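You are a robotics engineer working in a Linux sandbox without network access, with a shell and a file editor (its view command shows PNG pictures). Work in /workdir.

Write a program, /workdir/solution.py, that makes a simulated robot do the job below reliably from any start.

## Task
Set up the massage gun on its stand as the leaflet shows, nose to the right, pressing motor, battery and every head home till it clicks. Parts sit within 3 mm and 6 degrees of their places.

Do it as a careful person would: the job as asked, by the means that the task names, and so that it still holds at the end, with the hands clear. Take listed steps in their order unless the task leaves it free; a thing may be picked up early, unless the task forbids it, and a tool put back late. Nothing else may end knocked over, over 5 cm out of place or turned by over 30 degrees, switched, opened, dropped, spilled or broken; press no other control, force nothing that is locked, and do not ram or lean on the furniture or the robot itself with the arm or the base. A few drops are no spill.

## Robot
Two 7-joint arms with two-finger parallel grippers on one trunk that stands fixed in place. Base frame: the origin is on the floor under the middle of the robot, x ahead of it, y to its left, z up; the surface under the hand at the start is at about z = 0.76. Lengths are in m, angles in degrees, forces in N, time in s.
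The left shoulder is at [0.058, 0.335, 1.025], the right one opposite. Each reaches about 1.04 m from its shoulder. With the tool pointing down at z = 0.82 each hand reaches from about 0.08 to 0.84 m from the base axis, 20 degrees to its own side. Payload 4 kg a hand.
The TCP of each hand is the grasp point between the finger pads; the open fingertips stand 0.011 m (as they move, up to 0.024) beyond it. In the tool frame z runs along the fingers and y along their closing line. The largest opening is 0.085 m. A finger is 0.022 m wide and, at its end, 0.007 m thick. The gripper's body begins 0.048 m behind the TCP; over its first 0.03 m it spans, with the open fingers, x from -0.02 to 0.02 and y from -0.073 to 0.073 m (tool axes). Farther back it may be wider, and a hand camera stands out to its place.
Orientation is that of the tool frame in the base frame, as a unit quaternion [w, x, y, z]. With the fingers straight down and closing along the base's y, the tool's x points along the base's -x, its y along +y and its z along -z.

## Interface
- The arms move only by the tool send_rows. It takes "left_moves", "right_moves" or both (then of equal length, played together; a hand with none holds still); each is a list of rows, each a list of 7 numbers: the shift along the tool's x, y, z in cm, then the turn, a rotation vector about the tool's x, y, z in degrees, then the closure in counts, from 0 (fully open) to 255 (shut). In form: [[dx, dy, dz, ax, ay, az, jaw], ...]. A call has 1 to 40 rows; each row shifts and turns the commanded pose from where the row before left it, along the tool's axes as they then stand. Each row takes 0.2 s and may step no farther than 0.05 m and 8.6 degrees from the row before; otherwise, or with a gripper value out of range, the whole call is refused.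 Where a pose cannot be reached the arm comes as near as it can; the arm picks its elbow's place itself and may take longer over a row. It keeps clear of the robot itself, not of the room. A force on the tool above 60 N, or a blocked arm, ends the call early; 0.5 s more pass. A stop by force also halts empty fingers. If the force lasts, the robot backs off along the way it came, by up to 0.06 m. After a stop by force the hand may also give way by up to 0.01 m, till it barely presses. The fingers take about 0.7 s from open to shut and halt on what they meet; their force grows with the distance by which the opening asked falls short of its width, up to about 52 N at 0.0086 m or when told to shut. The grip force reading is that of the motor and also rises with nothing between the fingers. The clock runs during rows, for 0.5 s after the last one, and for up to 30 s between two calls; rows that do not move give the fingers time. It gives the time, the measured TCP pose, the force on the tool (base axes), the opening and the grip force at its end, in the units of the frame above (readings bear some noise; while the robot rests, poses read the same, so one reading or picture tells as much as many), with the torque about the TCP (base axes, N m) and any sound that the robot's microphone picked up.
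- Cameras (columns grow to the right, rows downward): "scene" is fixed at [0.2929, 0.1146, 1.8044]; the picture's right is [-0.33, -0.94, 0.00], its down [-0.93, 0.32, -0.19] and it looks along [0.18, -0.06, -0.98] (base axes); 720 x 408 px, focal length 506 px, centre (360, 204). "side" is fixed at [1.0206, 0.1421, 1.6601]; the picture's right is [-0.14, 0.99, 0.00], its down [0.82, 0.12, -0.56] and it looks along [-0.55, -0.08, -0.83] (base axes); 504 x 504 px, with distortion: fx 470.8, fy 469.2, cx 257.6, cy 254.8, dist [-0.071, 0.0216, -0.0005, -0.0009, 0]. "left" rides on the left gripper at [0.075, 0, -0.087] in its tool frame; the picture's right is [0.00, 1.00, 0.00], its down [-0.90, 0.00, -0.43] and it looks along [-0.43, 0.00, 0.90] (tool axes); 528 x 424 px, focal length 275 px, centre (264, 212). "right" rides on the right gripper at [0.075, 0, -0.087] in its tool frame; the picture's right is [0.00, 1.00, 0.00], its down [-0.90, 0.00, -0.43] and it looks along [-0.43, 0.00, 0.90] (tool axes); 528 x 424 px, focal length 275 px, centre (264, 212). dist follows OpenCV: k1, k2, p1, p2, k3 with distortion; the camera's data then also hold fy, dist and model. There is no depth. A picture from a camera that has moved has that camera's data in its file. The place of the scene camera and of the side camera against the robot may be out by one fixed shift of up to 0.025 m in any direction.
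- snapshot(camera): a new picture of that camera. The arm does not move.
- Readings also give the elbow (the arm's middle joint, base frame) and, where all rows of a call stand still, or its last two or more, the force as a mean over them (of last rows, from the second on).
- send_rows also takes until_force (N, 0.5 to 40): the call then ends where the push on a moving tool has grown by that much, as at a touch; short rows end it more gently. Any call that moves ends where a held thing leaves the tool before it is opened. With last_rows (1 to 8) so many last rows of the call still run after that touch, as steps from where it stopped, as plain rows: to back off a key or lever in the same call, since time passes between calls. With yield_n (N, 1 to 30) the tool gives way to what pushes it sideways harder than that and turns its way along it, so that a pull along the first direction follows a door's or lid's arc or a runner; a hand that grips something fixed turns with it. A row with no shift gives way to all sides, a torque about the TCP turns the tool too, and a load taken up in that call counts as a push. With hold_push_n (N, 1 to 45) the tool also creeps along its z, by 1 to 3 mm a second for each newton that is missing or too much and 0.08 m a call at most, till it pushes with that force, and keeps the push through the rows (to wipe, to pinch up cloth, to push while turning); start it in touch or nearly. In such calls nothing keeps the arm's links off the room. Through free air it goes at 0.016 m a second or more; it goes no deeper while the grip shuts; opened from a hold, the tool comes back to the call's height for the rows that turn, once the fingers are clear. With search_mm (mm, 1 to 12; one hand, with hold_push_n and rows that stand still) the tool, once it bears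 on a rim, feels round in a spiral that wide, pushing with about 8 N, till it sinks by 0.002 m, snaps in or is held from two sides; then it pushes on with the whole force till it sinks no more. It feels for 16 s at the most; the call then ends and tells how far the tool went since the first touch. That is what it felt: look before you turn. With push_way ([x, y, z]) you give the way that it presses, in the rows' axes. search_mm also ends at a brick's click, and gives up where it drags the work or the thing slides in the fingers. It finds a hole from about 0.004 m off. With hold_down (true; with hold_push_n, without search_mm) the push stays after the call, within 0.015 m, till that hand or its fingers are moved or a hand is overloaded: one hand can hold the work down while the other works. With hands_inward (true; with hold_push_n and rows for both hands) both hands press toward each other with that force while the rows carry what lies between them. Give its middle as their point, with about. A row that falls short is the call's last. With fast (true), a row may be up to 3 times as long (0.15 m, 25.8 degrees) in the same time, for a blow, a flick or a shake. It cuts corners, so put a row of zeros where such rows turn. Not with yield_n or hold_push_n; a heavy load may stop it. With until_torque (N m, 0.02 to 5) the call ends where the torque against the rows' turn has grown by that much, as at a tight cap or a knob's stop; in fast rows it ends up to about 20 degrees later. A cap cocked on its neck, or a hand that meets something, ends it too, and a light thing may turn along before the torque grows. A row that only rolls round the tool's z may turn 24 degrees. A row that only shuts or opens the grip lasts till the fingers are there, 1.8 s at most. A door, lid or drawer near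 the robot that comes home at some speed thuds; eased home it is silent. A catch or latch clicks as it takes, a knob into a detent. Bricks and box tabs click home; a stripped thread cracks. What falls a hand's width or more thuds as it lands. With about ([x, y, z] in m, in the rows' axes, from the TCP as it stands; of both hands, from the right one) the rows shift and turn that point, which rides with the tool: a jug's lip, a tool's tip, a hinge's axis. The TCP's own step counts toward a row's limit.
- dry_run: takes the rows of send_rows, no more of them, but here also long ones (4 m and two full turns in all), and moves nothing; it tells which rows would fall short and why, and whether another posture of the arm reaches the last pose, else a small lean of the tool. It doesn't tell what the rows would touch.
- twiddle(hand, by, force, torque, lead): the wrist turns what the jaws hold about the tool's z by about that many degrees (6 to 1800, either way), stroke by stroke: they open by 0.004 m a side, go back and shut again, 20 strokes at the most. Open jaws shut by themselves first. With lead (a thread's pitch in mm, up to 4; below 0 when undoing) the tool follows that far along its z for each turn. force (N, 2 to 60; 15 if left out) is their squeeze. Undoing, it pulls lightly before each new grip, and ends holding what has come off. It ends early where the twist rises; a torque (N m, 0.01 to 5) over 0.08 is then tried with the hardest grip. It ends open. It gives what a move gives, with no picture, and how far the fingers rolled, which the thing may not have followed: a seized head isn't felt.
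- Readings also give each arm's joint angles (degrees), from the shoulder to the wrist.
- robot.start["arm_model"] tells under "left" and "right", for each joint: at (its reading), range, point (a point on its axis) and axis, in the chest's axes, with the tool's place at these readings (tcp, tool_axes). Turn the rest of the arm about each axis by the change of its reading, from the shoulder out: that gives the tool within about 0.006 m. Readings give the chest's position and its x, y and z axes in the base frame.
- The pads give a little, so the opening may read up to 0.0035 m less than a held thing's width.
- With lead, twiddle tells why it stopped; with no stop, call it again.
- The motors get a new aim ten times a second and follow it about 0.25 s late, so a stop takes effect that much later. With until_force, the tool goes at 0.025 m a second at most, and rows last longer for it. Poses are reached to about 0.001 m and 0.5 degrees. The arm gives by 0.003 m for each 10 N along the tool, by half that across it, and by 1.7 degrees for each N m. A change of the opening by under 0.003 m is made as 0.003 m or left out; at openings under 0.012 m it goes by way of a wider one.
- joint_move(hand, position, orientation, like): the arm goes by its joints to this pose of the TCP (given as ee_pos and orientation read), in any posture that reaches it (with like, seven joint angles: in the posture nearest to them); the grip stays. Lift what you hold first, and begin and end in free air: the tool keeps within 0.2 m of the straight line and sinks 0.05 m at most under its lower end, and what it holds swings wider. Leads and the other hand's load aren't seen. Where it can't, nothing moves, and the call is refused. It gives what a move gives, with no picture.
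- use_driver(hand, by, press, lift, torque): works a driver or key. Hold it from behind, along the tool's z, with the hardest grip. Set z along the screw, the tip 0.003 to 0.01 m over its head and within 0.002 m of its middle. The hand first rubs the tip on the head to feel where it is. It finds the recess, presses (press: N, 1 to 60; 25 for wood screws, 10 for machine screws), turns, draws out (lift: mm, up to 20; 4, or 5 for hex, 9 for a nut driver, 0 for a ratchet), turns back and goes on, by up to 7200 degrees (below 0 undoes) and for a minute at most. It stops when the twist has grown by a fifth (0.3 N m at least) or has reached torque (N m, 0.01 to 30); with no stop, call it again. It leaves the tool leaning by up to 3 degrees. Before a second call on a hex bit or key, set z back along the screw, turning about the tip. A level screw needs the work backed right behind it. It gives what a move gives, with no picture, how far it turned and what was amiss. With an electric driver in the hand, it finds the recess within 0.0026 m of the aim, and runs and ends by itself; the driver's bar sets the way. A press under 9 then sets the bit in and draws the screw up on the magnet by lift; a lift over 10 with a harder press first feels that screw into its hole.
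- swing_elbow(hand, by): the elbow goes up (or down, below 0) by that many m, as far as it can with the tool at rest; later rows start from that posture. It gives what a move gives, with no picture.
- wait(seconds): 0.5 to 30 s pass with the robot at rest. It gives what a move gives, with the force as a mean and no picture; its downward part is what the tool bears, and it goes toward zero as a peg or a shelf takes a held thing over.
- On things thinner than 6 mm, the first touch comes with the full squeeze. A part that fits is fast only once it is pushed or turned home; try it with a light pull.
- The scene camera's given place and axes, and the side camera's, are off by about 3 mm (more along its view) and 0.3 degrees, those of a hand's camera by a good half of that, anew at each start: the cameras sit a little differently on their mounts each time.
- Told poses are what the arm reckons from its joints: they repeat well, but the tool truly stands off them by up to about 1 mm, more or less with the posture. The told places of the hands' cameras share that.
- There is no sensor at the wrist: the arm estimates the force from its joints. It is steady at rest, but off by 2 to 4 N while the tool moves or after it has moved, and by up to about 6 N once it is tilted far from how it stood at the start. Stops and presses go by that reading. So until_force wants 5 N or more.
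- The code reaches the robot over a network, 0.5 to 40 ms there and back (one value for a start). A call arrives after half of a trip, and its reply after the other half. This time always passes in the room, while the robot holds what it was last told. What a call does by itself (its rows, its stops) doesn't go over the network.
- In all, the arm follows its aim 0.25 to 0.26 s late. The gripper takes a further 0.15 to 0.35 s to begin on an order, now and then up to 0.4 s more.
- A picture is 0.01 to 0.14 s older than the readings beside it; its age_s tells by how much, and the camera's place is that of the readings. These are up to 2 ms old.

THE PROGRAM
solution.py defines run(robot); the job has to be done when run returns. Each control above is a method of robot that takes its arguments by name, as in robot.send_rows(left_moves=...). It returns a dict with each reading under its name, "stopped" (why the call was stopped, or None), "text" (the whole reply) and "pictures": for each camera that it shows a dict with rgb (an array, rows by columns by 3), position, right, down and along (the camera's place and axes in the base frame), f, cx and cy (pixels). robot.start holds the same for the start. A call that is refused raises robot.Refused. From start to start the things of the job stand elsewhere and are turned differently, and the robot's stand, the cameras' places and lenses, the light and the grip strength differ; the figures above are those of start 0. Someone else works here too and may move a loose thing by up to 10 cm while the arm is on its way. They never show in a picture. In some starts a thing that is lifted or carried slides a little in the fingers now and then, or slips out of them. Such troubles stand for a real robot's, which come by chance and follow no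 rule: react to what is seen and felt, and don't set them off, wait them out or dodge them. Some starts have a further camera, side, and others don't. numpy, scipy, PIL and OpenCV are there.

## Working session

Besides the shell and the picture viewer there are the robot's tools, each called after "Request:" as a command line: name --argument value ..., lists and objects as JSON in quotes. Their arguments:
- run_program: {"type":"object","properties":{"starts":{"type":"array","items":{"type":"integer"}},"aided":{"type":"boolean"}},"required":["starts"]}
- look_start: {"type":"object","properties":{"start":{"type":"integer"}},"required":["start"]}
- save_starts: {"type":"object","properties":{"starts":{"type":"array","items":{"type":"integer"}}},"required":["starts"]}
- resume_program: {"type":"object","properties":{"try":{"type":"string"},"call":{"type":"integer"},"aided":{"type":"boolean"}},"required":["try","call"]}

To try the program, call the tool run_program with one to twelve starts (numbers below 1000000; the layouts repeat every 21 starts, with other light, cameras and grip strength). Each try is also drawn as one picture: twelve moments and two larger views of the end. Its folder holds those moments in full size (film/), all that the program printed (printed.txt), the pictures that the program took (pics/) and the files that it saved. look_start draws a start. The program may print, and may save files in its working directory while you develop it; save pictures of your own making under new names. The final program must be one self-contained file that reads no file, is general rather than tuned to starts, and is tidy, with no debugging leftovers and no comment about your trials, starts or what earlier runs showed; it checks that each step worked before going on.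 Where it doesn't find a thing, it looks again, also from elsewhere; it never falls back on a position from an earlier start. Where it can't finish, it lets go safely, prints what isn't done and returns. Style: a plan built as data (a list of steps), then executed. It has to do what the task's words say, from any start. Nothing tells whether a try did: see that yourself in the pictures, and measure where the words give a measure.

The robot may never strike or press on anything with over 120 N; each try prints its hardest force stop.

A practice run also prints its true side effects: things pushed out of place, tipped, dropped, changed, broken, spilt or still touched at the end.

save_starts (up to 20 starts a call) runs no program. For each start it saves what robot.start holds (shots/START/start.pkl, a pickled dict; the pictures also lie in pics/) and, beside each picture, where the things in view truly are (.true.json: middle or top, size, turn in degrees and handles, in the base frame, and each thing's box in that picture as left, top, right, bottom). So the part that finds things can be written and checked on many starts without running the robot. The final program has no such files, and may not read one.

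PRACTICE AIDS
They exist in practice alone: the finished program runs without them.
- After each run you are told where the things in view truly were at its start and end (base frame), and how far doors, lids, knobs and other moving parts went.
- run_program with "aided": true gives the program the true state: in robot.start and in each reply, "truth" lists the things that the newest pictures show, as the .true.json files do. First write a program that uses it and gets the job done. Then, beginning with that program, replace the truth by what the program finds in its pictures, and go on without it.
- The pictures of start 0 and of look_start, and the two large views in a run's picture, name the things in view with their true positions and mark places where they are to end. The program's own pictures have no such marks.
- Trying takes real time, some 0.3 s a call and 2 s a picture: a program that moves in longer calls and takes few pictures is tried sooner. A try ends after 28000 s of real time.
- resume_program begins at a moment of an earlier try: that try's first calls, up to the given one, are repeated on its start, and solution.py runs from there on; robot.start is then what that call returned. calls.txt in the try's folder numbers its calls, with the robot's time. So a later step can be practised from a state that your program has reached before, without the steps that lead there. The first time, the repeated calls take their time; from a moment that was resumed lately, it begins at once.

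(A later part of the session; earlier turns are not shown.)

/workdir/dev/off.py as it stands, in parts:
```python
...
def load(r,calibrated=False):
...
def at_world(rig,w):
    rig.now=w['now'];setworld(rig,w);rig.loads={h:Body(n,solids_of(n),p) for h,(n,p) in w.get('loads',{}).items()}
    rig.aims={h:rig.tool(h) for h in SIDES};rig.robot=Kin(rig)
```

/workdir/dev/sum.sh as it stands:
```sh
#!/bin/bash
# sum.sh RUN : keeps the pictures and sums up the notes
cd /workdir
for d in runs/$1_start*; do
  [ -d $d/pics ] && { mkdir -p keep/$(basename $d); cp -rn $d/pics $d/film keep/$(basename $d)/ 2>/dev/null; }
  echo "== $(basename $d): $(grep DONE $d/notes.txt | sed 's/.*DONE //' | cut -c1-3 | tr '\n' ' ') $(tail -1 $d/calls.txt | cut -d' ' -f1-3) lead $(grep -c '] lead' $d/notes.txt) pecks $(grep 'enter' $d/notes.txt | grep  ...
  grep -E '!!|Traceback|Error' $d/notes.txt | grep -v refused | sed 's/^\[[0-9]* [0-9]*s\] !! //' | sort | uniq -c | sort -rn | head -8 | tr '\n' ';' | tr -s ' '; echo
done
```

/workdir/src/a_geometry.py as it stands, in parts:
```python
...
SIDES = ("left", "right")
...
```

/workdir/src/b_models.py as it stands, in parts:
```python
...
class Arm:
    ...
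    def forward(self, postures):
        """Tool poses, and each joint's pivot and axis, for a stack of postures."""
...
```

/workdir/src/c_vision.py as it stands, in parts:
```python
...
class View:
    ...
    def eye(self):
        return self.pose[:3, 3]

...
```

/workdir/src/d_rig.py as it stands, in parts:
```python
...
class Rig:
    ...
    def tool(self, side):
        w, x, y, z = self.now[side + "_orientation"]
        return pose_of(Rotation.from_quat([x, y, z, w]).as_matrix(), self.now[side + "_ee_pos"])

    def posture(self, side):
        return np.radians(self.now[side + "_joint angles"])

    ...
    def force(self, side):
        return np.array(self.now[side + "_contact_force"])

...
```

Request:
run_program --starts '[5,10,11,12,13,14,15,16]' --aided true

```text
start 5: the program ran to its end; ended at 1065 s after 571 calls; force stops 0; side effects: none; picture: runs/019_start5/film.png
truly, at the start (base frame, m): gun stand middle [0.62, -0.015, 0.79], turned -90.0 degrees; gun handle middle [0.545, -0.211, 0.836], turned 38.0 degrees; gun motor middle [0.567, 0.244, 0.819], turned -90.0 degrees; spare battery middle [0.737, -0.273, 0.793], turned 88.0 degrees; flat head middle [0.686, -0.206, 0.789], turned 100.0 degrees; bullet head middle [0.645, -0.305, 0.817], turned 0.0 degrees; fork head middle [0.521, -0.286, 0.778], turned -21.0 degrees; wedge head middle [0.645, 0.275, 0.814], turned 0.0 degrees; thumb head middle [0.72, 0.195, 0.814], turned 0.0 degrees; cushion head middle [0.645, 0.195, 0.812], turned 0.0 degrees; ball head middle [0.72, 0.275, 0.818], turned 0.0 degrees; grey latch tongue middle [0.773, -0.174, 0.904], turned to 0.0 degrees (shut 0.0, open 20.0); A-marked box front latch middle [0.783, -0.174,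 0.911], turned to 165.0 degrees (shut 0.0, open 165.0); drying board middle [0.645, -0.015, 0.779], turned -90.0 degrees
truly, at the end (base frame, m): gun stand middle [0.621, -0.015, 0.79], turned -90.0 degrees; gun handle middle [0.657, 0.025, 0.842], turned 64.0 degrees; gun motor middle [0.657, 0.022, 0.925], turned -90.0 degrees; spare battery middle [0.657, -0.12, 0.816], turned -103.0 degrees; flat head middle [0.587, 0.11, 0.816], turned 143.0 degrees; bullet head middle [0.587, 0.059, 0.825], turned 33.0 degrees; fork head middle [0.587, 0.01, 0.824], turned 90.0 degrees; wedge head middle [0.587, -0.04, 0.822], turned -90.0 degrees; thumb head middle [0.587, -0.09, 0.822], turned 93.0 degrees; cushion head middle [0.587, -0.14, 0.82], turned -31.0 degrees; ball head middle [0.657, -0.075, 0.932], turned 178.0 degrees; red gym shorts middle [0.652, 0.466, 0.79], its own corners (two of the hem, then the upper outer ends) [[0.608, 0.353, 0.785], [0.581, 0.468, 0.761], [0.728, 0.502, 0.762], [0.628, 0.332, 0.767]], the middle of its top edge [0.775, 0.431, 0.776], 19% lying open
truly, parts that move: grey latch tongue turns from 0 (shut) to 20 (open) degrees: 0 at the start, 0 to 0 on the way, 0 at the end; A-marked box front latch turns from 0 (shut) to 165 (open) degrees: 165 at the start, 165 to 165 on the way, 165 at the end; kitchen scale tare button slides from 0 (shut) to 2 (open) mm: -0 at the start, -0 to -0 on the way, -0 at the end; collar grip turns from 0 (shut) to 40 (open) degrees: -0 at the start, -0 to -0 on the way, -0 at the end

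start 10: the program ran to its end; ended at 2093 s after 1175 calls; force stops 0; side effects: none; picture: runs/019_start10/film.png
truly, at the start (base frame, m): gun stand middle [0.665, 0.087, 0.79], turned 106.0 degrees; gun handle middle [0.598, -0.117, 0.836], turned 10.0 degrees; gun motor middle [0.62, 0.336, 0.819], turned -90.0 degrees; spare battery middle [0.772, -0.206, 0.793], turned 85.0 degrees; flat head middle [0.732, -0.139, 0.789], turned -126.0 degrees; bullet head middle [0.654, -0.176, 0.786], turned 162.0 degrees; fork head middle [0.566, -0.213, 0.775], turned 158.0 degrees; wedge head middle [0.698, 0.366, 0.814], turned 0.0 degrees; thumb head middle [0.773, 0.286, 0.814], turned 0.0 degrees; cushion head middle [0.698, 0.286, 0.812], turned 0.0 degrees; ball head middle [0.773, 0.366, 0.818], turned 0.0 degrees; drying board middle [0.697, 0.076, 0.779], turned -90.0 degrees; red gym shorts middle [0.702, 0.566, 0.79], its own corners (two of the hem, then the upper outer ends) [[0.658, 0.454, 0.785], [0.631, 0.568, 0.761], [0.778, 0.602, 0.762], [0.678, 0.432, 0.767]], the middle of its top edge [0.825, 0.532, 0.776], 19% lying open
truly, at the end (base frame, m): gun stand middle [0.681, 0.084, 0.79], turned -98.0 degrees; gun handle middle [0.668, -0.01, 0.853], turned 23.0 degrees; gun motor middle [0.662, -0.084, 0.89], turned -100.0 degrees; spare battery middle [0.704, -0.025, 0.817], turned 115.0 degrees; flat head middle [0.664, 0.213, 0.816], turned -108.0 degrees; bullet head middle [0.657, 0.163, 0.825], turned 160.0 degrees; fork head middle [0.651, 0.113, 0.824], turned 82.0 degrees; wedge head middle [0.644, 0.065, 0.822], turned -97.0 degrees; thumb head middle [0.636, 0.015, 0.823], turned 81.0 degrees; cushion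 head middle [0.63, -0.036, 0.822], turned -30.0 degrees; ball head middle [0.653, -0.138, 0.809], turned -9.0 degrees; grey latch tongue middle [0.823, -0.073, 0.904], turned to 0.0 degrees (shut 0.0, open 20.0); A-marked box front latch middle [0.833, -0.073, 0.911], turned to 165.0 degrees (shut 0.0, open 165.0); drying board middle [0.697, 0.076, 0.779], turned -90.0 degrees; A-marked box middle [0.974, -0.073, 0.848], turned 0.0 degrees
truly, parts that move: grey latch tongue turns from 0 (shut) to 20 (open) degrees: 0 at the start, 0 to 0 on the way, 0 at the end; A-marked box front latch turns from 0 (shut) to 165 (open) degrees: 165 at the start, 165 to 165 on the way, 165 at the end; kitchen scale tare button slides from 0 (shut) to 2 (open) mm: -0 at the start, -0 to -0 on the way, -0 at the end; collar grip turns from 0 (shut) to 40 (open) degrees: -0 at the start, -0 to -0 on the way, -0 at the end; collar grip turns from 0 (shut) to 40 (open) degrees: -0 at the start, -0 to -0 on the way, -0 at the end; collar grip turns from 0 (shut) to 40 (open) degrees: -0 at the start, -0 to -0 on the way, -0 at the end; collar grip turns from 0 (shut) to 40 (open) degrees: -0 at the start, -0 to -0 on the way, -0 at the end; collar grip turns from 0 (shut) to 40 (open) degrees: -0 at the start, -0 to -0 on the way, -0 at the end
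Not done: mend the set (the motor doesn't find its way in).
Not done: withdraw the hands (the left arm was stopped on its way).
Not done: check the set (out of place: handle, motor, ball).

start 11: the program ran to its end; ended at 2307 s after 1044 calls; force stops 0; side effects: gun handle on the floor; gun motor on the floor; gun ball on the floor; picture: runs/019_start11/film.png
truly, at the start (base frame, m): gun stand middle [0.65, -0.128, 0.79], turned 100.0 degrees; gun handle middle [0.567, -0.325, 0.836], turned -90.0 degrees; gun motor middle [0.567, 0.144, 0.819], turned -90.0 degrees; spare battery middle [0.74, -0.385, 0.793], turned -87.0 degrees; flat head middle [0.645, -0.325, 0.808], turned 0.0 degrees; bullet head middle [0.645, -0.405, 0.817], turned 0.0 degrees; fork head middle [0.565, -0.405, 0.815], turned 0.0 degrees; wedge head middle [0.645, 0.175, 0.814], turned 0.0 degrees; thumb head middle [0.72, 0.095, 0.814], turned 0.0 degrees; cushion head middle [0.645, 0.095, 0.812], turned 0.0 degrees; ball head middle [0.72, 0.175, 0.818], turned 0.0 degrees; grey latch tongue middle [0.773, -0.274, 0.904], turned to 0.0 degrees (shut 0.0, open 20.0); A-marked box front latch middle [0.783, -0.274, 0.911], turned to 165.0 degrees (shut 0.0, open 165.0); drying board middle [0.645, -0.115, 0.779], turned -90.0 degrees
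truly, at the end (base frame, m): gun stand middle [0.629, -0.102, 0.79], turned -99.0 degrees; gun handle middle [0.303, -0.068, 0.023], turned -113.0 degrees; gun motor middle [0.378, -0.105, 0.026], turned -114.0 degrees; spare battery middle [0.649, -0.212, 0.817], turned 67.0 degrees; flat head middle [0.614, 0.027, 0.816], turned 38.0 degrees; bullet head middle [0.607, -0.023, 0.825], turned 33.0 degrees; fork head middle [0.599, -0.073, 0.824], turned -98.0 degrees; wedge head middle [0.592, -0.122, 0.822], turned 83.0 degrees; thumb head middle [0.584, -0.171, 0.822], turned 81.0 degrees; cushion head middle [0.577, -0.221, 0.82], turned -6.0 degrees; ball head middle [0.341, -0.205, 0.029], turned 156.0 degrees; red gym shorts middle [0.652, 0.366, 0.79], its own corners (two of the hem, then the upper outer ends) [[0.608, 0.253, 0.785], [0.581, 0.368, 0.761], [0.728, 0.402, 0.762], [0.628, 0.232, 0.767]], the middle of its top edge [0.775, 0.331, 0.776], 19% lying open
truly, parts that move: grey latch tongue turns from 0 (shut) to 20 (open) degrees: 0 at the start, 0 to 0 on the way, 0 at the end; A-marked box front latch turns from 0 (shut) to 165 (open) degrees: 165 at the start, 165 to 165 on the way, 165 at the end; kitchen scale tare button slides from 0 (shut) to 2 (open) mm: -0 at the start, -0 to -0 on the way, -0 at the end; collar grip turns from 0 (shut) to 40 (open) degrees: -0 at the start, -0 to -0 on the way, -0 at the end
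Not done: install the ball (no grasp gets at the ball).
Not done: mend the set (the motor is nowhere to be seen).
Not done: check the set (out of place: motor, ball).

start 12: the program ran to its end; ended at 1083 s after 560 calls; force stops 0; side effects: none; picture: runs/019_start12/film.png
truly, at the start (base frame, m): gun stand middle [0.606, -0.007, 0.79], turned -91.0 degrees; gun handle middle [0.533, -0.246, 0.836], turned 33.0 degrees; gun motor middle [0.557, 0.253, 0.819], turned -91.0 degrees; spare battery middle [0.716, -0.335, 0.793], turned 61.0 degrees; flat head middle [0.683, -0.227, 0.788], turned 103.0 degrees; bullet head middle [0.627, -0.297, 0.817], turned -1.0 degrees; fork head middle [0.578, -0.339, 0.783], turned -22.0 degrees; wedge head middle [0.636, 0.282, 0.814], turned -1.0 degrees; thumb head middle [0.71, 0.201, 0.814], turned -1.0 degrees; cushion head middle [0.635, 0.202, 0.812], turned -1.0 degrees; ball head middle [0.711, 0.281, 0.818], turned -1.0 degrees; red gym shorts middle [0.652, 0.466, 0.79], its own corners (two of the hem, then the upper outer ends) [[0.608, 0.353, 0.785], [0.581, 0.468, 0.761], [0.728, 0.502, 0.762], [0.628, 0.332, 0.767]], the middle of its top edge [0.775, 0.431, 0.776], 19% lying open; grey latch tongue middle [0.773, -0.174, 0.904], turned to 0.0 degrees (shut 0.0, open 20.0); A-marked box front latch middle [0.783, -0.174, 0.911], turned to 165.0 degrees (shut 0.0, open 165.0); drying board middle [0.631, -0.008, 0.779], turned -91.0 degrees
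truly, at the end (base frame, m): gun stand middle [0.607, -0.007, 0.79], turned -91.0 degrees; gun handle middle [0.643, 0.032, 0.842], turned 77.0 degrees; gun motor middle [0.644, 0.029, 0.925], turned -88.0 degrees; spare battery middle [0.641, -0.113, 0.816], turned -148.0 degrees; flat head middle [0.576, 0.119, 0.816], turned 116.0 degrees; bullet head middle [0.574, 0.068, 0.825], turned 66.0 degrees; fork head middle [0.573, 0.019, 0.824], turned 89.0 degrees; wedge head middle [0.573, -0.032, 0.823], turned -90.0 degrees; thumb head middle [0.572, -0.081, 0.822], turned 88.0 degrees; cushion head middle [0.571, -0.131, 0.82], turned -28.0 degrees; ball head middle [0.646, -0.068, 0.932], turned -179.0 degrees; red gym shorts middle [0.652, 0.466, 0.79], its own corners (two of the hem, then the upper outer ends) [[0.608, 0.353, 0.785], [0.581, 0.468, 0.761], [0.728, 0.502, 0.762], [0.628, 0.332, 0.767]], the middle of its top edge [0.775, 0.431, 0.776], 19% lying open
truly, parts that move: grey latch tongue turns from 0 (shut) to 20 (open) degrees: 0 at the start, 0 to 0 on the way, 0 at the end; A-marked box front latch turns from 0 (shut) to 165 (open) degrees: 165 at the start, 165 to 165 on the way, 165 at the end; kitchen scale tare button slides from 0 (shut) to 2 (open) mm: -0 at the start, -0 to -0 on the way, -0 at the end

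start 13: the program ran to its end; ended at 1621 s after 854 calls; force stops 0; side effects: none; picture: runs/019_start13/film.png
truly, at the start (base frame, m): gun stand middle [0.571, -0.114, 0.79], turned -90.0 degrees; gun handle middle [0.503, -0.304, 0.836], turned -17.0 degrees; gun motor middle [0.52, 0.145, 0.819], turned -90.0 degrees; spare battery middle [0.667, -0.364, 0.81], turned -90.0 degrees; flat head middle [0.596, -0.324, 0.808], turned 0.0 degrees; bullet head middle [0.579, -0.539, 0.772], turned 46.0 degrees; fork head middle [0.463, -0.367, 0.774], turned -81.0 degrees; wedge head middle [0.598, 0.176, 0.814], turned 0.0 degrees; thumb head middle [0.672, 0.096, 0.814], turned 0.0 degrees; cushion head middle [0.597, 0.096, 0.812], turned 0.0 degrees; ball head middle [0.673, 0.176, 0.818], turned 0.0 degrees; grey latch tongue middle [0.723, -0.274, 0.904], turned to 0.0 degrees (shut 0.0, open 20.0); A-marked box front latch middle [0.733, -0.274, 0.911], turned to 165.0 degrees (shut 0.0, open 165.0); drying board middle [0.596, -0.114, 0.779], turned -90.0 degrees; red gym shorts middle [0.602, 0.366, 0.79], its own corners (two of the hem, then the upper outer ends) [[0.558, 0.253, 0.785], [0.531, 0.368, 0.761], [0.678, 0.402, 0.762], [0.578, 0.232, 0.767]], the middle of its top edge [0.725, 0.331, 0.776], 19% lying open
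truly, at the end (base frame, m): gun stand middle [0.572, -0.114, 0.79], turned -90.0 degrees; gun handle middle [0.608, -0.074, 0.842], turned 4.0 degrees; gun motor middle [0.608, -0.077, 0.925], turned -90.0 degrees; spare battery middle [0.607, -0.219, 0.816], turned -75.0 degrees; flat head middle [0.538, 0.011, 0.816], turned 44.0 degrees; bullet head middle [0.538, -0.039, 0.825], turned -73.0 degrees; fork head middle [0.538, -0.089, 0.824], turned 90.0 degrees; wedge head middle [0.538, -0.139, 0.822], turned -90.0 degrees; thumb head middle [0.537, -0.189, 0.822], turned 85.0 degrees; cushion head middle [0.537, -0.239, 0.82], turned 25.0 degrees; ball head middle [0.607, -0.174, 0.932], turned 178.0 degrees; red gym shorts middle [0.602, 0.366, 0.79], its own corners (two of the hem, then the upper outer ends) [[0.558, 0.253, 0.785], [0.531, 0.368, 0.761], [0.678, 0.402, 0.762], [0.578, 0.232, 0.767]], the middle of its top edge [0.725, 0.331, 0.776], 19% lying open; grey latch tongue middle [0.723, -0.274, 0.904], turned to 0.0 degrees (shut 0.0, open 20.0); A-marked box front latch middle [0.733, -0.274, 0.911], turned to 165.0 degrees (shut 0.0, open 165.0)
truly, parts that move: grey latch tongue turns from 0 (shut) to 20 (open) degrees: 0 at the start, 0 to 0 on the way, 0 at the end; A-marked box front latch turns from 0 (shut) to 165 (open) degrees: 165 at the start, 165 to 165 on the way, 165 at the end; kitchen scale tare button slides from 0 (shut) to 2 (open) mm: -0 at the start, -0 to -0 on the way, -0 at the end; A-marked box rear latch turns from 0 (shut) to 165 (open) degrees: 165 at the start, 165 to 165 on the way, 165 at the end
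Not done: install the cushion (the cushion can't be made out in the fingers).

start 14: the program ran to its end; ended at 1571 s after 917 calls; force stops 0; side effects: none; picture: runs/019_start14/film.png
truly, at the start (base frame, m): gun stand middle [0.659, -0.024, 0.79], turned -91.0 degrees; gun handle middle [0.591, -0.215, 0.836], turned -165.0 degrees; gun motor middle [0.609, 0.236, 0.819], turned -91.0 degrees; spare battery middle [0.776, -0.293, 0.793], turned -142.0 degrees; flat head middle [0.682, -0.234, 0.808], turned -1.0 degrees; bullet head middle [0.727, -0.324, 0.786], turned -124.0 degrees; fork head middle [0.643, -0.308, 0.785], turned -171.0 degrees; wedge head middle [0.688, 0.266, 0.814], turned -1.0 degrees; thumb head middle [0.762, 0.185, 0.814], turned -1.0 degrees; cushion head middle [0.687, 0.186, 0.812], turned -1.0 degrees; ball head middle [0.763, 0.265, 0.818], turned -1.0 degrees; red gym shorts middle [0.702, 0.466, 0.79], its own corners (two of the hem, then the upper outer ends) [[0.658, 0.353, 0.785], [0.631, 0.468, 0.761], [0.778, 0.502, 0.762], [0.678, 0.332, 0.767]], the middle of its top edge [0.825, 0.431, 0.776], 19% lying open; grey latch tongue middle [0.823, -0.174, 0.904], turned to 0.0 degrees (shut 0.0, open 20.0)
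truly, at the end (base frame, m): gun stand middle [0.661, -0.024, 0.79], turned -91.0 degrees; gun handle middle [0.697, 0.016, 0.842], turned -179.0 degrees; gun motor middle [0.697, 0.013, 0.925], turned -89.0 degrees; spare battery middle [0.696, -0.129, 0.816], turned -109.0 degrees; flat head middle [0.629, 0.102, 0.816], turned 66.0 degrees; bullet head middle [0.628, 0.052, 0.825], turned 158.0 degrees; fork head middle [0.627, 0.002, 0.824], turned 89.0 degrees; wedge head middle [0.627, -0.048, 0.822], turned -91.0 degrees; thumb head middle [0.626, -0.098, 0.822], turned 89.0 degrees; cushion head middle [0.626, -0.148, 0.82], turned 0.0 degrees; ball head middle [0.699, -0.084, 0.932], turned 179.0 degrees; red gym shorts middle [0.702, 0.466, 0.79], its own corners (two of the hem, then the upper outer ends) [[0.658, 0.353, 0.785], [0.631, 0.468, 0.761], [0.778, 0.502, 0.762], [0.678, 0.332, 0.767]], the middle of its top edge [0.825, 0.431, 0.776], 19% lying open
truly, parts that move: grey latch tongue turns from 0 (shut) to 20 (open) degrees: 0 at the start, 0 to 0 on the way, 0 at the end; kitchen scale tare button slides from 0 (shut) to 2 (open) mm: -0 at the start, -0 to -0 on the way, -0 at the end; A-marked box front latch turns from 0 (shut) to 165 (open) degrees: 165 at the start, 165 to 165 on the way, 165 at the end; collar grip turns from 0 (shut) to 40 (open) degrees: -0 at the start, -0 to -0 on the way, -0 at the end
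Not done: install the ball (the ball doesn't go home).

start 15: the program ran to its end; ended at 1159 s after 669 calls; force stops 0; side effects: none; picture: runs/019_start15/film.png
truly, at the start (base frame, m): gun stand middle [0.57, 0.085, 0.79], turned -90.0 degrees; gun handle middle [0.51, -0.138, 0.836], turned 172.0 degrees; gun motor middle [0.517, 0.344, 0.819], turned -90.0 degrees; spare battery middle [0.667, -0.165, 0.81], turned -90.0 degrees; flat head middle [0.595, -0.125, 0.808], turned 0.0 degrees; bullet head middle [0.648, -0.232, 0.786], turned 161.0 degrees; fork head middle [0.515, -0.205, 0.815], turned 0.0 degrees; wedge head middle [0.595, 0.375, 0.814], turned 0.0 degrees; thumb head middle [0.67, 0.295, 0.814], turned 0.0 degrees; cushion head middle [0.595, 0.295, 0.812], turned 0.0 degrees; ball head middle [0.67, 0.375, 0.818], turned 0.0 degrees; grey latch tongue middle [0.723, -0.074, 0.904], turned to 0.0 degrees (shut 0.0, open 20.0); A-marked box front latch middle [0.733, -0.074, 0.911], turned to 165.0 degrees (shut 0.0, open 165.0); drying board middle [0.595, 0.085, 0.779], turned -90.0 degrees; red gym shorts middle [0.602, 0.566, 0.79], its own corners (two of the hem, then the upper outer ends) [[0.558, 0.453, 0.785], [0.531, 0.568, 0.761], [0.678, 0.602, 0.762], [0.578, 0.432, 0.767]], the middle of its top edge [0.725, 0.531, 0.776], 19% lying open
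truly, at the end (base frame, m): gun stand middle [0.571, 0.085, 0.79], turned -90.0 degrees; gun handle middle [0.606, 0.125, 0.842], turned -162.0 degrees; gun motor middle [0.606, 0.122, 0.925], turned -90.0 degrees; spare battery middle [0.607, -0.02, 0.816], turned -71.0 degrees; flat head middle [0.537, 0.21, 0.816], turned 0.0 degrees; bullet head middle [0.537, 0.16, 0.825], turned 78.0 degrees; fork head middle [0.537, 0.11, 0.824], turned 89.0 degrees; wedge head middle [0.537, 0.06, 0.822], turned -90.0 degrees; thumb head middle [0.537, 0.01, 0.822], turned -90.0 degrees; cushion head middle [0.537, -0.04, 0.82], turned -9.0 degrees; ball head middle [0.607, 0.024, 0.932], turned -180.0 degrees; red gym shorts middle [0.602, 0.566, 0.79], its own corners (two of the hem, then the upper outer ends) [[0.558, 0.453, 0.785], [0.531, 0.568, 0.761], [0.678, 0.602, 0.762], [0.578, 0.432, 0.767]], the middle of its top edge [0.725, 0.531, 0.776], 19% lying open
truly, parts that move: grey latch tongue turns from 0 (shut) to 20 (open) degrees: 0 at the start, 0 to 0 on the way, 0 at the end; A-marked box front latch turns from 0 (shut) to 165 (open) degrees: 165 at the start, 165 to 165 on the way, 165 at the end; kitchen scale tare button slides from 0 (shut) to 2 (open) mm: -0 at the start, -0 to -0 on the way, -0 at the end; grey latch tongue turns from 0 (shut) to 20 (open) degrees: 0 at the start, 0 to 0 on the way, 0 at the end; grey latch tongue turns from 0 (shut) to 20 (open) degrees: 0 at the start, 0 to 0 on the way, 0 at the end

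start 16: the program ran to its end; ended at 1149 s after 644 calls; force stops 0; side effects: none; picture: runs/019_start16/film.png
truly, at the start (base frame, m): gun stand middle [0.617, -0.02, 0.79], turned -90.0 degrees; gun handle middle [0.56, -0.24, 0.836], turned 95.0 degrees; gun motor middle [0.564, 0.239, 0.819], turned -90.0 degrees; spare battery middle [0.841, -0.365, 0.779], turned 156.0 degrees; flat head middle [0.642, -0.23, 0.808], turned 0.0 degrees; bullet head middle [0.642, -0.31, 0.817], turned 0.0 degrees; fork head middle [0.519, -0.334, 0.777], turned -174.0 degrees; wedge head middle [0.642, 0.27, 0.814], turned 0.0 degrees; thumb head middle [0.717, 0.19, 0.814], turned 0.0 degrees; cushion head middle [0.642, 0.19, 0.812], turned 0.0 degrees; ball head middle [0.717, 0.27, 0.818], turned 0.0 degrees; drying board middle [0.642, -0.02, 0.779], turned -90.0 degrees; red gym shorts middle [0.652, 0.466, 0.79], its own corners (two of the hem, then the upper outer ends) [[0.608, 0.353, 0.785], [0.581, 0.468, 0.761], [0.728, 0.502, 0.762], [0.628, 0.332, 0.767]], the middle of its top edge [0.775, 0.431, 0.776], 19% lying open; grey latch tongue middle [0.773, -0.174, 0.904], turned to 0.0 degrees (shut 0.0, open 20.0); A-marked box front latch middle [0.783, -0.174, 0.911], turned to 165.0 degrees (shut 0.0, open 165.0); massage gun leaflet middle [0.874, 0.16, 0.893], turned -88.0 degrees
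truly, at the end (base frame, m): gun stand middle [0.618, -0.02, 0.79], turned -90.0 degrees; gun handle middle [0.654, 0.019, 0.842], turned 127.0 degrees; gun motor middle [0.654, 0.016, 0.925], turned -90.0 degrees; spare battery middle [0.654, -0.125, 0.816], turned 86.0 degrees; flat head middle [0.584, 0.105, 0.816], turned 29.0 degrees; bullet head middle [0.584, 0.055, 0.825], turned 31.0 degrees; fork head middle [0.584, 0.005, 0.824], turned 90.0 degrees; wedge head middle [0.584, -0.045, 0.822], turned -90.0 degrees; thumb head middle [0.584, -0.095, 0.822], turned 89.0 degrees; cushion head middle [0.584, -0.145, 0.82], turned -30.0 degrees; ball head middle [0.653, -0.081, 0.932], turned 178.0 degrees; red gym shorts middle [0.652, 0.466, 0.79], its own corners (two of the hem, then the upper outer ends) [[0.608, 0.353, 0.785], [0.581, 0.468, 0.761], [0.728, 0.502, 0.762], [0.628, 0.332, 0.767]], the middle of its top edge [0.775, 0.431, 0.776], 19% lying open
truly, parts that move: grey latch tongue turns from 0 (shut) to 20 (open) degrees: 0 at the start, 0 to 0 on the way, 0 at the end; A-marked box front latch turns from 0 (shut) to 165 (open) degrees: 165 at the start, 165 to 165 on the way, 165 at the end; collar grip turns from 0 (shut) to 40 (open) degrees: -0 at the start, -0 to -0 on the way, -0 at the end; collar grip turns from 0 (shut) to 40 (open) degrees: -0 at the start, -0 to -0 on the way, -0 at the end; collar grip turns from 0 (shut) to 40 (open) degrees: -0 at the start, -0 to -0 on the way, -0 at the end; collar grip turns from 0 (shut) to 40 (open) degrees: -0 at the start, -0 to -0 on the way, -0 at the end; collar grip turns from 0 (shut) to 40 (open) degrees: -0 at the start, -0 to -0 on the way, -0 at the end; kitchen scale tare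 button slides from 0 (shut) to 2 (open) mm: -0 at the start, -0 to -0 on the way, -0 at the end
```

```bash
cd /workdir; dev/sum.sh 019; grep -n -E 'ball|motor|handle|steady|\*' runs/019_start14/notes.txt | grep -E 'enter|press|!!|\*' | cut -d' ' -f1,3- | cut -c1-260 | head -24
```

```text
== 019_start10: bat han mot bal for wed thu cus bul fla  1171 2092.8 s lead 4 pecks 9
 10 the motor doesn't find its way in; 1 the right arm was stopped on its way; 1 the left arm was stopped on its way; 1 the fork has slid in the fingers; 1 the fork doesn't go home; 1 the ball doesn't go home; 1 out of place: handle, motor, ball;
== 019_start11: bat han mot for wed thu cus bul fla  1041 2307.0 s lead 3 pecks 1
 10 the motor is nowhere to be seen; 4 no grasp gets at the ball; 3 the ball doesn't go home; 2 the right arm was stopped on its way; 2 the ball has slid in the fingers; 1 out of place: motor, ball;
== 019_start12: bat han mot bal for wed thu cus bul fla  557 1082.8 s lead 3 pecks 0
 3 the motor is nowhere to be seen;
== 019_start13: bat han mot bal for wed thu bul fla cus  852 1620.6 s lead 2 pecks 4
 8 the cushion can't be made out in the fingers; 6 the motor is nowhere to be seen; 2 the cushion doesn't find its way in;
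== 019_start14: bat han mot for wed thu cus bul fla bal  915 1570.9 s lead 2 pecks 1
 10 the ball doesn't go home; 1 the fork doesn't go home;
== 019_start15: bat han mot bal for wed thu cus bul fla  668 1158.6 s lead 1 pecks 0
 3 the ball doesn't go home; 1 the motor is nowhere to be seen;
== 019_start16: bat han mot bal for wed thu cus bul fla  639 1148.9 s lead 5 pecks 1
 1 the right arm was stopped on its way; 1 the handle doesn't go home;
== 019_start5: bat han mot bal for wed thu cus bul fla  569 1064.9 s lead 2 pecks 0
 1 the motor doesn't go home;
16:[56    * send_rows 6 touch
33:[134 enter handle H:30.3/[-0.0 0.3]/0.1 | 9:0.6/[0.7 -0.1]/0.1 True
34:[134 press handle  True
46:[208 enter motor H:16.7/[0.3 0.5]/0.2 | 9:2.0/[0.8 -0.2]/0.3 True
47:[209 press motor 20:0.8/[1.2 -0.2]/0.4 click True
61:[258 enter ball H:23.2/[0.1 -0.2]/0.3 | 9:10.5/[0.7 0.6]/0.1 True
62:[260 press ball 20:6.3/[3.1 0.6]/0.8 | 30:6.9/[8.1 -2.2]/2.5 False
63:[260 !! the ball doesn't go home
68:[287 enter ball H:23.6/[-0.2 0.2]/0.1 | 9:10.3/[0.4 1.2]/0.1 True
69:[289 press ball 20:6.1/[2.7 0.6]/0.7 | 30:6.6/[8.1 -1.4]/2.6 False
70:[289 !! the ball doesn't go home
75:[316 enter ball H:22.9/[-0.5 0.3]/0.2 | 9:11.3/[0.8 0.9]/0.1 True
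76:[318 press ball 20:7.2/[4.2 0.1]/0.9 | 30:8.3/[8.6 -1.4]/2.3 False
77:[318 !! the ball doesn't go home
82:[345 enter ball H:23.4/[0.0 0.1]/0.1 | 9:11.6/[0.6 2.3]/0.2 True
83:[347 press ball 20:7.1/[4.1 0.6]/1.0 | 30:8.0/[8.7 -0.6]/2.7 False
84:[347 !! the ball doesn't go home
89:[374 enter ball H:23.2/[-0.1 -0.7]/0.2 | 9:11.1/[0.3 1.9]/0.1 True
90:[376 press ball 20:7.3/[3.9 1.0]/0.9 | 30:8.5/[8.4 -0.0]/2.6 False
91:[376 !! the ball doesn't go home
96:[405 enter ball H:22.8/[0.2 -0.1]/0.1 | 9:10.2/[0.9 0.6]/0.3 True
97:[407 press ball 20:6.6/[4.2 0.2]/1.1 | 30:6.7/[9.1 -0.0]/2.7 False
98:[407 !! the ball doesn't go home
103:[435 enter ball H:22.6/[-0.1 -0.3]/0.2 | 9:10.1/[0.4 2.1]/0.1 True
```

```bash
cd /workdir; for r in 018_start0 018_start2 018_start4 018_start8 019_start5 019_start10 019_start11 019_start12 019_start13 019_start15 019_start16; do echo "== $r"; grep -E '(next_move|press) ball' runs/$r/notes.txt | cut -d' ' -f1,4- | cut -c1-150 | tail -5; done; echo; grep -E '(next_move|press) ball' runs/019_start14/notes.txt | cut -d' ' -f1,4- | cut -c1-150 | sed -n '1p;$p'
```

```text
== 018_start0
[151 ball direct r1.3 p45 z43 w46+20
[188 ball 20:0.3/2.9/1.1 click True
== 018_start2
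[198 ball direct r0.9 p45 z43 w46+20
[238 ball 20:5.4/2.7/0.7 | 30:2.9/6.5/1.3 click True
== 018_start4
[184 ball direct r0.8 p45 z43 w46+20
[224 ball 20:6.7/2.8/0.9 | 30:5.3/9.4/2.5 click True
== 018_start8
[205 ball DETOUR l3.1 p45 z43 w46+20
[236 ball direct r1.8 p60 z52 w46+20
[279 ball 20:1.9/4.1/1.5 click True
== 019_start5
[225 ball direct r0.9 p45 z43 w46+20
[263 ball 20:5.0/[2.8 0.4]/0.6 | 30:5.8/[7.2 -0.5]/1.5 | 40:8.6/[13.1 -7.5]/6.6 click True
== 019_start10
[375 ball DETOUR l2.8 p15 z44 w46+20
[410 ball direct r0.8 p45 z43 w46+20
[445 ball 20:4.6/[2.9 -1.0]/0.7 | 30:5.0/[9.8 -3.3]/3.0 False
[474 ball 20:5.3/[4.5 -1.1]/1.6 | 30:2.7/[11.8 -3.7]/3.7 click True
== 019_start11
[283 ball direct r0.6 p30 z41 w46+20
[327 ball 20:-0.4/[4.1 0.4]/1.5 | 30:0.2/[8.4 0.6]/3.2 False
[366 ball 20:5.4/[2.4 -0.0]/0.4 | 30:5.4/[6.1 -1.6]/1.6 | 40:6.3/[11.6 -3.1]/3.5 False
[404 ball 20:5.4/[2.3 1.0]/0.7 | 30:5.7/[6.0 1.6]/1.0 | 40:5.2/[11.4 2.3]/1.4 False
[419 ball direct r0.3 p0 z39 w46+20
== 019_start12
[231 ball direct r1.3 p45 z49 w46+20
[270 ball 20:5.9/[2.9 0.5]/0.7 | 30:3.1/[5.4 -0.7]/1.3 click True
== 019_start13
[344 ball direct r0.6 p30 z41 w46+20
[382 ball 20:6.8/[1.6 -0.6]/0.7 | 30:8.0/[3.5 -0.6]/1.8 | 40:6.5/[8.3 -4.4]/4.3 click True
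== 019_start15
[231 ball direct r1.9 p45 z47 w46+20
[272 ball 20:6.0/[3.7 -0.0]/1.0 | 30:5.8/[8.7 -1.4]/2.3 False
[301 ball 20:6.7/[4.4 -0.3]/0.9 | 30:6.7/[9.0 -1.8]/2.4 False
[330 ball 20:6.4/[4.1 0.0]/1.1 | 30:6.7/[9.6 -1.0]/2.3 False
[360 ball 20:5.6/[3.2 -0.6]/0.9 | 30:7.0/[7.3 -1.9]/2.6 | 40:1.3/[20.1 -2.9]/5.6 click True
== 019_start16
[269 ball direct r0.8 p45 z43 w46+20
[310 ball 20:6.3/[2.4 0.9]/0.5 | 30:6.1/[6.8 0.6]/1.7 | 40:4.8/[15.2 -3.8]/5.6 click True

[222 ball direct r1.5 p45 z49 w46+20
[907 ball 20:6.5/[4.6 -0.5]/1.2 | 30:4.1/[10.6 -3.3]/3.2 click True
```

```bash
cd /workdir; cat > dev/t30.py <<'E'
exec(open('/workdir/dev/off.py').read())
# both hands at ball troubles
for run in sys.argv[1:]:
  rig,V,L=load(run,True)
  for w in [w for w in L['worlds'] if "ball doesn't go home" in w['tag']][:2]:
    at_world(rig,w);print(run,w['call'])
    for s in SIDES:
        T=rig.tool(s);a=rig.arms[s];q=rig.posture(s)
        J=np.array([(a.forward((q+1e-4*d)[None])[0][0][:3,3]-a.forward(q[None])[0][0][:3,3])/1e-4 for d in np.eye(7)])
        print(' ',s,T[:3,3].round(3),'z',T[:3,2],'y',T[:3,1],'F',rig.force(s),'M',np.array(w['now'][s+'_moment']),'tau/30N',(J@Y*30).round(1),np.degrees(q).round())
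E
OMP_NUM_THREADS=1 python3 dev/t30.py 019_start14 019_start15 019_start11 019_start10
```

```text
019_start14 260
  left [0.7  0.01 0.94] z [-0.01 -0.48 -0.88] y [-1.   -0.02  0.03] F [1.3 1.3 1.3] M [ 0.18  0.05 -0.32] tau/30N [-19.3   0.4  12.1   0.5   7.6   2.1  -0. ] [  9.  59. -18.  39. -13.  75.  73.]
  right [ 0.7  -0.12  0.94] z [ 0.02  0.67 -0.75] y [-1.    0.03  0.01] F [-0.2  1.2 -0.9] M [-0.51  0.12  0.31] tau/30N [ 19.3   0.2 -13.1   1.4  -6.5   0.9   0. ] [ -5.  55. -15.  54. -31.  71. -85.]
019_start14 289
  left [0.7  0.01 0.94] z [-0.01 -0.48 -0.88] y [-1.   -0.02  0.02] F [1.8 1.3 1.3] M [-0.11  0.11 -0.24] tau/30N [-19.3   0.4  12.2   0.5   7.6   2.1  -0. ] [  9.  59. -18.  40. -12.  75.  73.]
  right [ 0.7  -0.12  0.94] z [-0.01  0.64 -0.76] y [-1.    0.04  0.05] F [-2.1  0.2 -0.1] M [-0.28 -0.21  0.22] tau/30N [ 19.3   0.2 -12.9   1.   -6.8   0.6   0. ] [ -4.  56. -13.  51. -31.  74. -88.]
019_start15 272
  left [0.61 0.12 0.94] z [-0.03  0.03 -1.  ] y [-1.   -0.05  0.03] F [-0.5 -2.  -1.7] M [ 0.35  0.16 -0.02] tau/30N [-16.6   0.9  13.4   4.2   8.5   3.4  -0. ] [21. 45. -0. 59.  1. 78. 66.]
  right [ 0.61 -0.    0.94] z [ 0.2   0.69 -0.7 ] y [-0.97  0.02 -0.25] F [ 0.  -1.5  1.8] M [-0.4   0.06  0.26] tau/30N [ 16.6  -1.1 -14.2  -4.   -4.    4.6   0. ] [ 25.  39.  20.  92. -74.  55. -48.]
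019_start15 301
  left [0.61 0.12 0.94] z [-0.03  0.03 -1.  ] y [-1.   -0.05  0.03] F [-1.   0.3 -0.2] M [ 0.11 -0.14  0.01] tau/30N [-16.5   0.9  13.3   4.1   8.5   3.4  -0. ] [20. 45. -1. 59.  2. 79. 66.]
  right [ 0.61 -0.01  0.94] z [ 0.19  0.68 -0.71] y [-0.97  0.03 -0.23] F [ 0.4 -1.7  0.6] M [-0.23  0.1   0.33] tau/30N [ 16.6  -1.1 -14.2  -4.   -4.2   4.5   0. ] [ 25.  39.  20.  91. -72.  55. -51.]
019_start11 327
  left [ 0.67 -0.07  0.94] z [ 0.18 -0.26 -0.95] y [ 0.97 -0.1   0.22] F [0.3 0.2 2.7] M [0.1  0.19 0.13] tau/30N [-18.4   1.5  12.8   6.9   7.8   2.6  -0. ] [  37.   52.   20.   49.  -27.   66. -101.]
  right [ 0.66 -0.18  0.94] z [-0.    0.47 -0.88] y [-1.    0.07  0.04] F [-2.2  0.9  0.4] M [-0.35 -0.13 -0.12] tau/30N [ 18.   -0.  -14.3  -0.   -7.8   1.3  -0. ] [  0.  46.   0.  63. -30.  73. -85.]
019_start11 366
  left [ 0.68 -0.07  0.94] z [-0.08 -0.46 -0.88] y [ 0.99 -0.09 -0.04] F [-2.7  0.9  4.1] M [ 0.4  -0.36  0.02] tau/30N [-18.5   0.9  10.4   3.    7.6   3.1  -0. ] [  22.   63.   -1.   27.  -27.   84. -106.]
  right [ 0.66 -0.19  0.93] z [-0.    0.82 -0.58] y [-0.98 -0.12 -0.17] F [-3.6  3.1  0.3] M [-0.58  0.02  0.1 ] tau/30N [ 18.1   0.9 -12.3   3.5  -4.7   2.2  -0. ] [-19.  56. -18.  65. -41.  75. -53.]
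019_start10 445
  left [0.72 0.12 0.94] z [ 0.24 -0.   -0.97] y [ 0.97 -0.08  0.24] F [-0.9 -0.8 -1.7] M [ 0.34 -0.07  0.06] tau/30N [-19.8   0.9  14.9   4.    7.9   3.2   0. ] [  21.   48.    3.   53.    2.   65. -105.]
  right [ 0.71 -0.    0.93] z [ 0.61  0.57 -0.56] y [ 0.72 -0.09  0.69] F [-0.4 -1.7  0.7] M [0.05 0.23 0.31] tau/30N [ 19.5  -0.8 -16.3  -3.5   1.   -7.2  -0. ] [ 16.  41.  -2.  97.  60. -23.  14.]
```

```bash
cd /workdir; for s in 16 10 11; do echo == $s; grep -B3 'stopped on its way' runs/019_start$s/notes.txt | cut -c1-220; done; grep -E 'handle' runs/019_start16/notes.txt | grep -E 'enter|press|measure' | cut -c1-200
```

```text
== 16
[73 161s] next_move battery direct r1.1 p45 z38 w38+20
[83 182s] grasp battery w38.1/38 err[0.1 -0.3 -0.8] t90/90
[86 186s]    * joint_move  stopped (right hand): the held thing left the tool; the commanded pose is now the measured one
[86 190s] !! the right arm was stopped on its way
== 10
[223 517s] next_move battery direct r1.1 p60 z39 w38+20
[233 536s] grasp battery w37.6/38 err[1.7 -0.1 2.1] t90/90
[237 541s]    * joint_move  stopped (right hand): the held thing left the tool; the commanded pose is now the measured one heard: thud
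[237 545s] !! the right arm was stopped on its way
--
[1165 2073s] !! the motor doesn't find its way in
[1167 2076s] !! the motor doesn't find its way in
[1175 2090s]    * joint_move  stopped (left hand): the held thing left the tool; the commanded pose is now the measured one
[1175 2093s] !! the left arm was stopped on its way
== 11
[128 289s] next_move battery direct r1.5 p60 z54 w38+20
[138 306s] grasp battery w37.6/38 err[0.1 -0.4 -0.2] t90/90
[143 318s]    * joint_move  stopped (right hand): the held thing left the tool; the commanded pose is now the measured one heard: thud
[143 320s] !! the right arm was stopped on its way
--
[419 754s] next_move ball direct r0.3 p0 z39 w46+20
[426 769s] grasp ball w44.5/46 err[1.7 -0.3 0.9] t91/89
[440 789s]    * joint_move  stopped (right hand): the held thing left the tool; the commanded pose is now the measured one
[440 790s] !! the right arm was stopped on its way
[166 331s] measure handle n2 q0.37 host0.71 chg 1.9mm 0.3deg off[0.6 0.7 61.7] 0.2deg err[0.6 -0.3 0.4] t0/0
[171 335s] measure handle n2 q0.36 host0.70 chg 0.7mm 0.4deg off[-0.1 0.4 33.5] 0.2deg err[1.3 -0.1 0.2] t0/0
[173 340s] enter handle H:30.2/[0.3 0.0]/0.1 | 9:6.2/[0.0 -0.5]/0.2 True
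[174 343s] press handle 20:6.4/[0.1 -1.2]/0.2 False
[210 414s] measure handle n2 q0.50 host0.73 chg 0.3mm 0.1deg off[0.3 0.7 59.7] 0.2deg err[0.1 -0.8 -0.5] t0/0
[215 418s] measure handle n2 q0.41 host0.69 chg 0.8mm 0.4deg off[0.1 1.0 34.5] 0.6deg err[1.1 -0.4 0.3] t0/0
[217 424s] enter handle H:30.7/[-0.0 -0.2]/0.1 | 9:0.4/[0.1 -0.3]/0.1 True
[217 424s] press handle  True
```

```bash
cd /workdir; sed -n '/^\[40[0-9] /,/^\[47[0-9] /p' runs/019_start11/notes.txt | cut -c1-170 | head -16; echo; grep -E 'verify|look_over|enter motor|measure motor|DONE|next_move (motor|handle)' runs/019_start10/notes.txt | sed -n '/DONE ball/,$p' | cut -c1-250 | head -14; grep -h verify runs/019_start1[23456]/notes.txt runs/019_start5/notes.txt| cut -c1-260
```

```text
[401 724s] enter ball H:22.6/[-0.1 0.7]/0.2 | 9:14.7/[0.7 0.8]/0.1 | H:23.0/[0.7 -0.8]/0.2 | 9:16.2/[1.5 -0.2]/0.1 | H:22.5/[-2.1 -0.2]/0.1 | 9:15.8/[-1.3 -0.2]/0.1 | H:2
[404 732s] press ball 20:5.4/[2.3 1.0]/0.7 | 30:5.7/[6.0 1.6]/1.0 | 40:5.2/[11.4 2.3]/1.4 False
[404 732s] !! the ball doesn't go home
[405 732s]    * send_rows 20 touch
[419 754s] locate ball q0.21 err[1.3 -0.3 0.7] t92/88
[419 754s] next_move ball direct r0.3 p0 z39 w46+20
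[426 769s] grasp ball w44.5/46 err[1.7 -0.3 0.9] t91/89
[440 789s]    * joint_move  stopped (right hand): the held thing left the tool; the commanded pose is now the measured one
[440 790s] !! the right arm was stopped on its way
[441 790s]    * wait   heard: thud, thud, thud
[453 808s] locate ball q-0.03 err[136.7 -118.0 774.2] t19/85
[471 851s] locate ball q0.15 err[749.3 664.8 775.8] t11/85

[480 975s] install DONE ball
[574 1142s] install DONE fork
[612 1206s] install DONE wedge
[657 1284s] install DONE thumb
[701 1360s] install DONE cushion
[773 1494s] install DONE bullet
[848 1644s] install DONE flat
[885 1693s] verify battery:0.7mm 0.4deg handle:0.9mm 0.2deg fork:0.2mm 0.5deg wedge:0.6mm 2.3deg thumb:1.2mm 1.0deg cushion:0.7mm 0.3deg bullet:0.6mm 0.5deg flat:1.3mm 0.4deg
[902 1717s] next_move motor direct l0.4 p15 z26 w52+20
[922 1754s] measure motor n2 q0.08 host0.10 chg 1.0mm 6.4deg off[-5.2 0.5 61.0] 6.3deg err[-1.1 -10.1 1.6] t6/0
[927 1768s] measure motor n2 q0.14 host0.18 chg 0.3mm 1.4deg off[-0.9 -1.0 28.3] 1.0deg err[-2.0 -9.9 2.8] t1/6
[941 1785s] enter motor H:28.5/[-0.8 -0.3]/0.4 | 9:28.7/[-1.2 -0.2]/0.3 | H:28.5/[1.3 -0.1]/0.6 | 9:28.5/[1.4 0.2]/0.6 | H:28.5/[-1.1 -1.3]/0.9 | 9:28.8/[-1.1 -1.3]/0.8 | H:28.5/[0.7 1.2]/0.7 | 9:28.6/[0.6 1.3]/0.4 | H:28.5/[0.8 -0.6]/0.5 | 9:28.7/[-
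[950 1792s] measure motor n2 q0.07 host0.09 chg 0.7mm 0.6deg off[-0.4 -0.6 59.4] 0.5deg err[-1.4 -9.8 2.5] t1/5
[955 1804s] measure motor n2 q0.12 host0.10 chg 0.5mm 0.7deg off[-0.5 -0.8 28.7] 0.9deg err[-1.0 -9.5 3.1] t1/6
[558 1079s] verify battery:0.3mm 0.2deg handle:0.6mm 0.4deg motor:0.9mm 2.9deg ball:1.0mm 0.5deg fork:0.2mm 0.3deg wedge:1.4mm 0.3deg thumb:0.6mm 1.3deg cushion:0.5mm 0.2deg bullet:0.7mm 0.9deg flat:1.0mm 1.0deg
[818 1566s] verify battery:1.1mm 0.7deg handle:1.8mm 0.4deg motor:1.3mm 0.8deg ball:1.3mm 0.3deg fork:1.0mm 2.3deg wedge:0.3mm 3.8deg thumb:1.1mm 0.8deg bullet:1.6mm 0.2deg flat:1.2mm 0.7deg
[863 1475s] verify battery:0.4mm 0.2deg handle:1.5mm 0.2deg motor:1.5mm 3.1deg fork:0.8mm 0.8deg wedge:1.1mm 2.3deg thumb:0.7mm 0.8deg cushion:0.8mm 0.4deg bullet:1.2mm 1.2deg flat:0.7mm 0.8deg
[630 1098s] verify battery:1.0mm 0.2deg handle:1.0mm 0.1deg motor:1.7mm 4.1deg ball:0.3mm 0.2deg fork:0.4mm 0.9deg wedge:0.9mm 0.8deg thumb:1.1mm 2.6deg cushion:0.9mm 0.2deg bullet:0.1mm 0.1deg flat:0.5mm 0.2deg
[666 1153s] verify battery:0.8mm 0.5deg handle:1.3mm 0.7deg motor:0.8mm 1.6deg ball:0.7mm 2.0deg fork:0.6mm 1.0deg wedge:0.8mm 1.7deg thumb:1.0mm 1.9deg cushion:0.5mm 0.6deg bullet:0.4mm 0.2deg flat:0.4mm 0.4deg
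[619 1103s] verify battery:0.4mm 0.2deg handle:0.6mm 0.3deg motor:1.0mm 4.1deg ball:0.8mm 0.4deg fork:0.2mm 0.4deg wedge:0.7mm 1.0deg thumb:0.5mm 0.8deg cushion:1.6mm 0.5deg bullet:0.8mm 1.3deg flat:0.3mm 0.4deg
[642 1143s] verify battery:0.8mm 0.7deg handle:0.9mm 0.1deg motor:1.1mm 1.1deg ball:1.1mm 0.5deg fork:0.6mm 0.6deg wedge:0.5mm 1.1deg thumb:0.4mm 1.7deg cushion:0.6mm 0.6deg bullet:0.7mm 1.3deg flat:0.8mm 0.5deg
[569 1060s] verify battery:0.8mm 0.4deg handle:1.4mm 0.5deg motor:0.5mm 0.6deg ball:1.1mm 0.8deg fork:1.3mm 1.0deg wedge:1.2mm 1.4deg thumb:1.2mm 3.5deg cushion:1.2mm 0.4deg bullet:1.7mm 1.1deg flat:1.0mm 0.2deg
```

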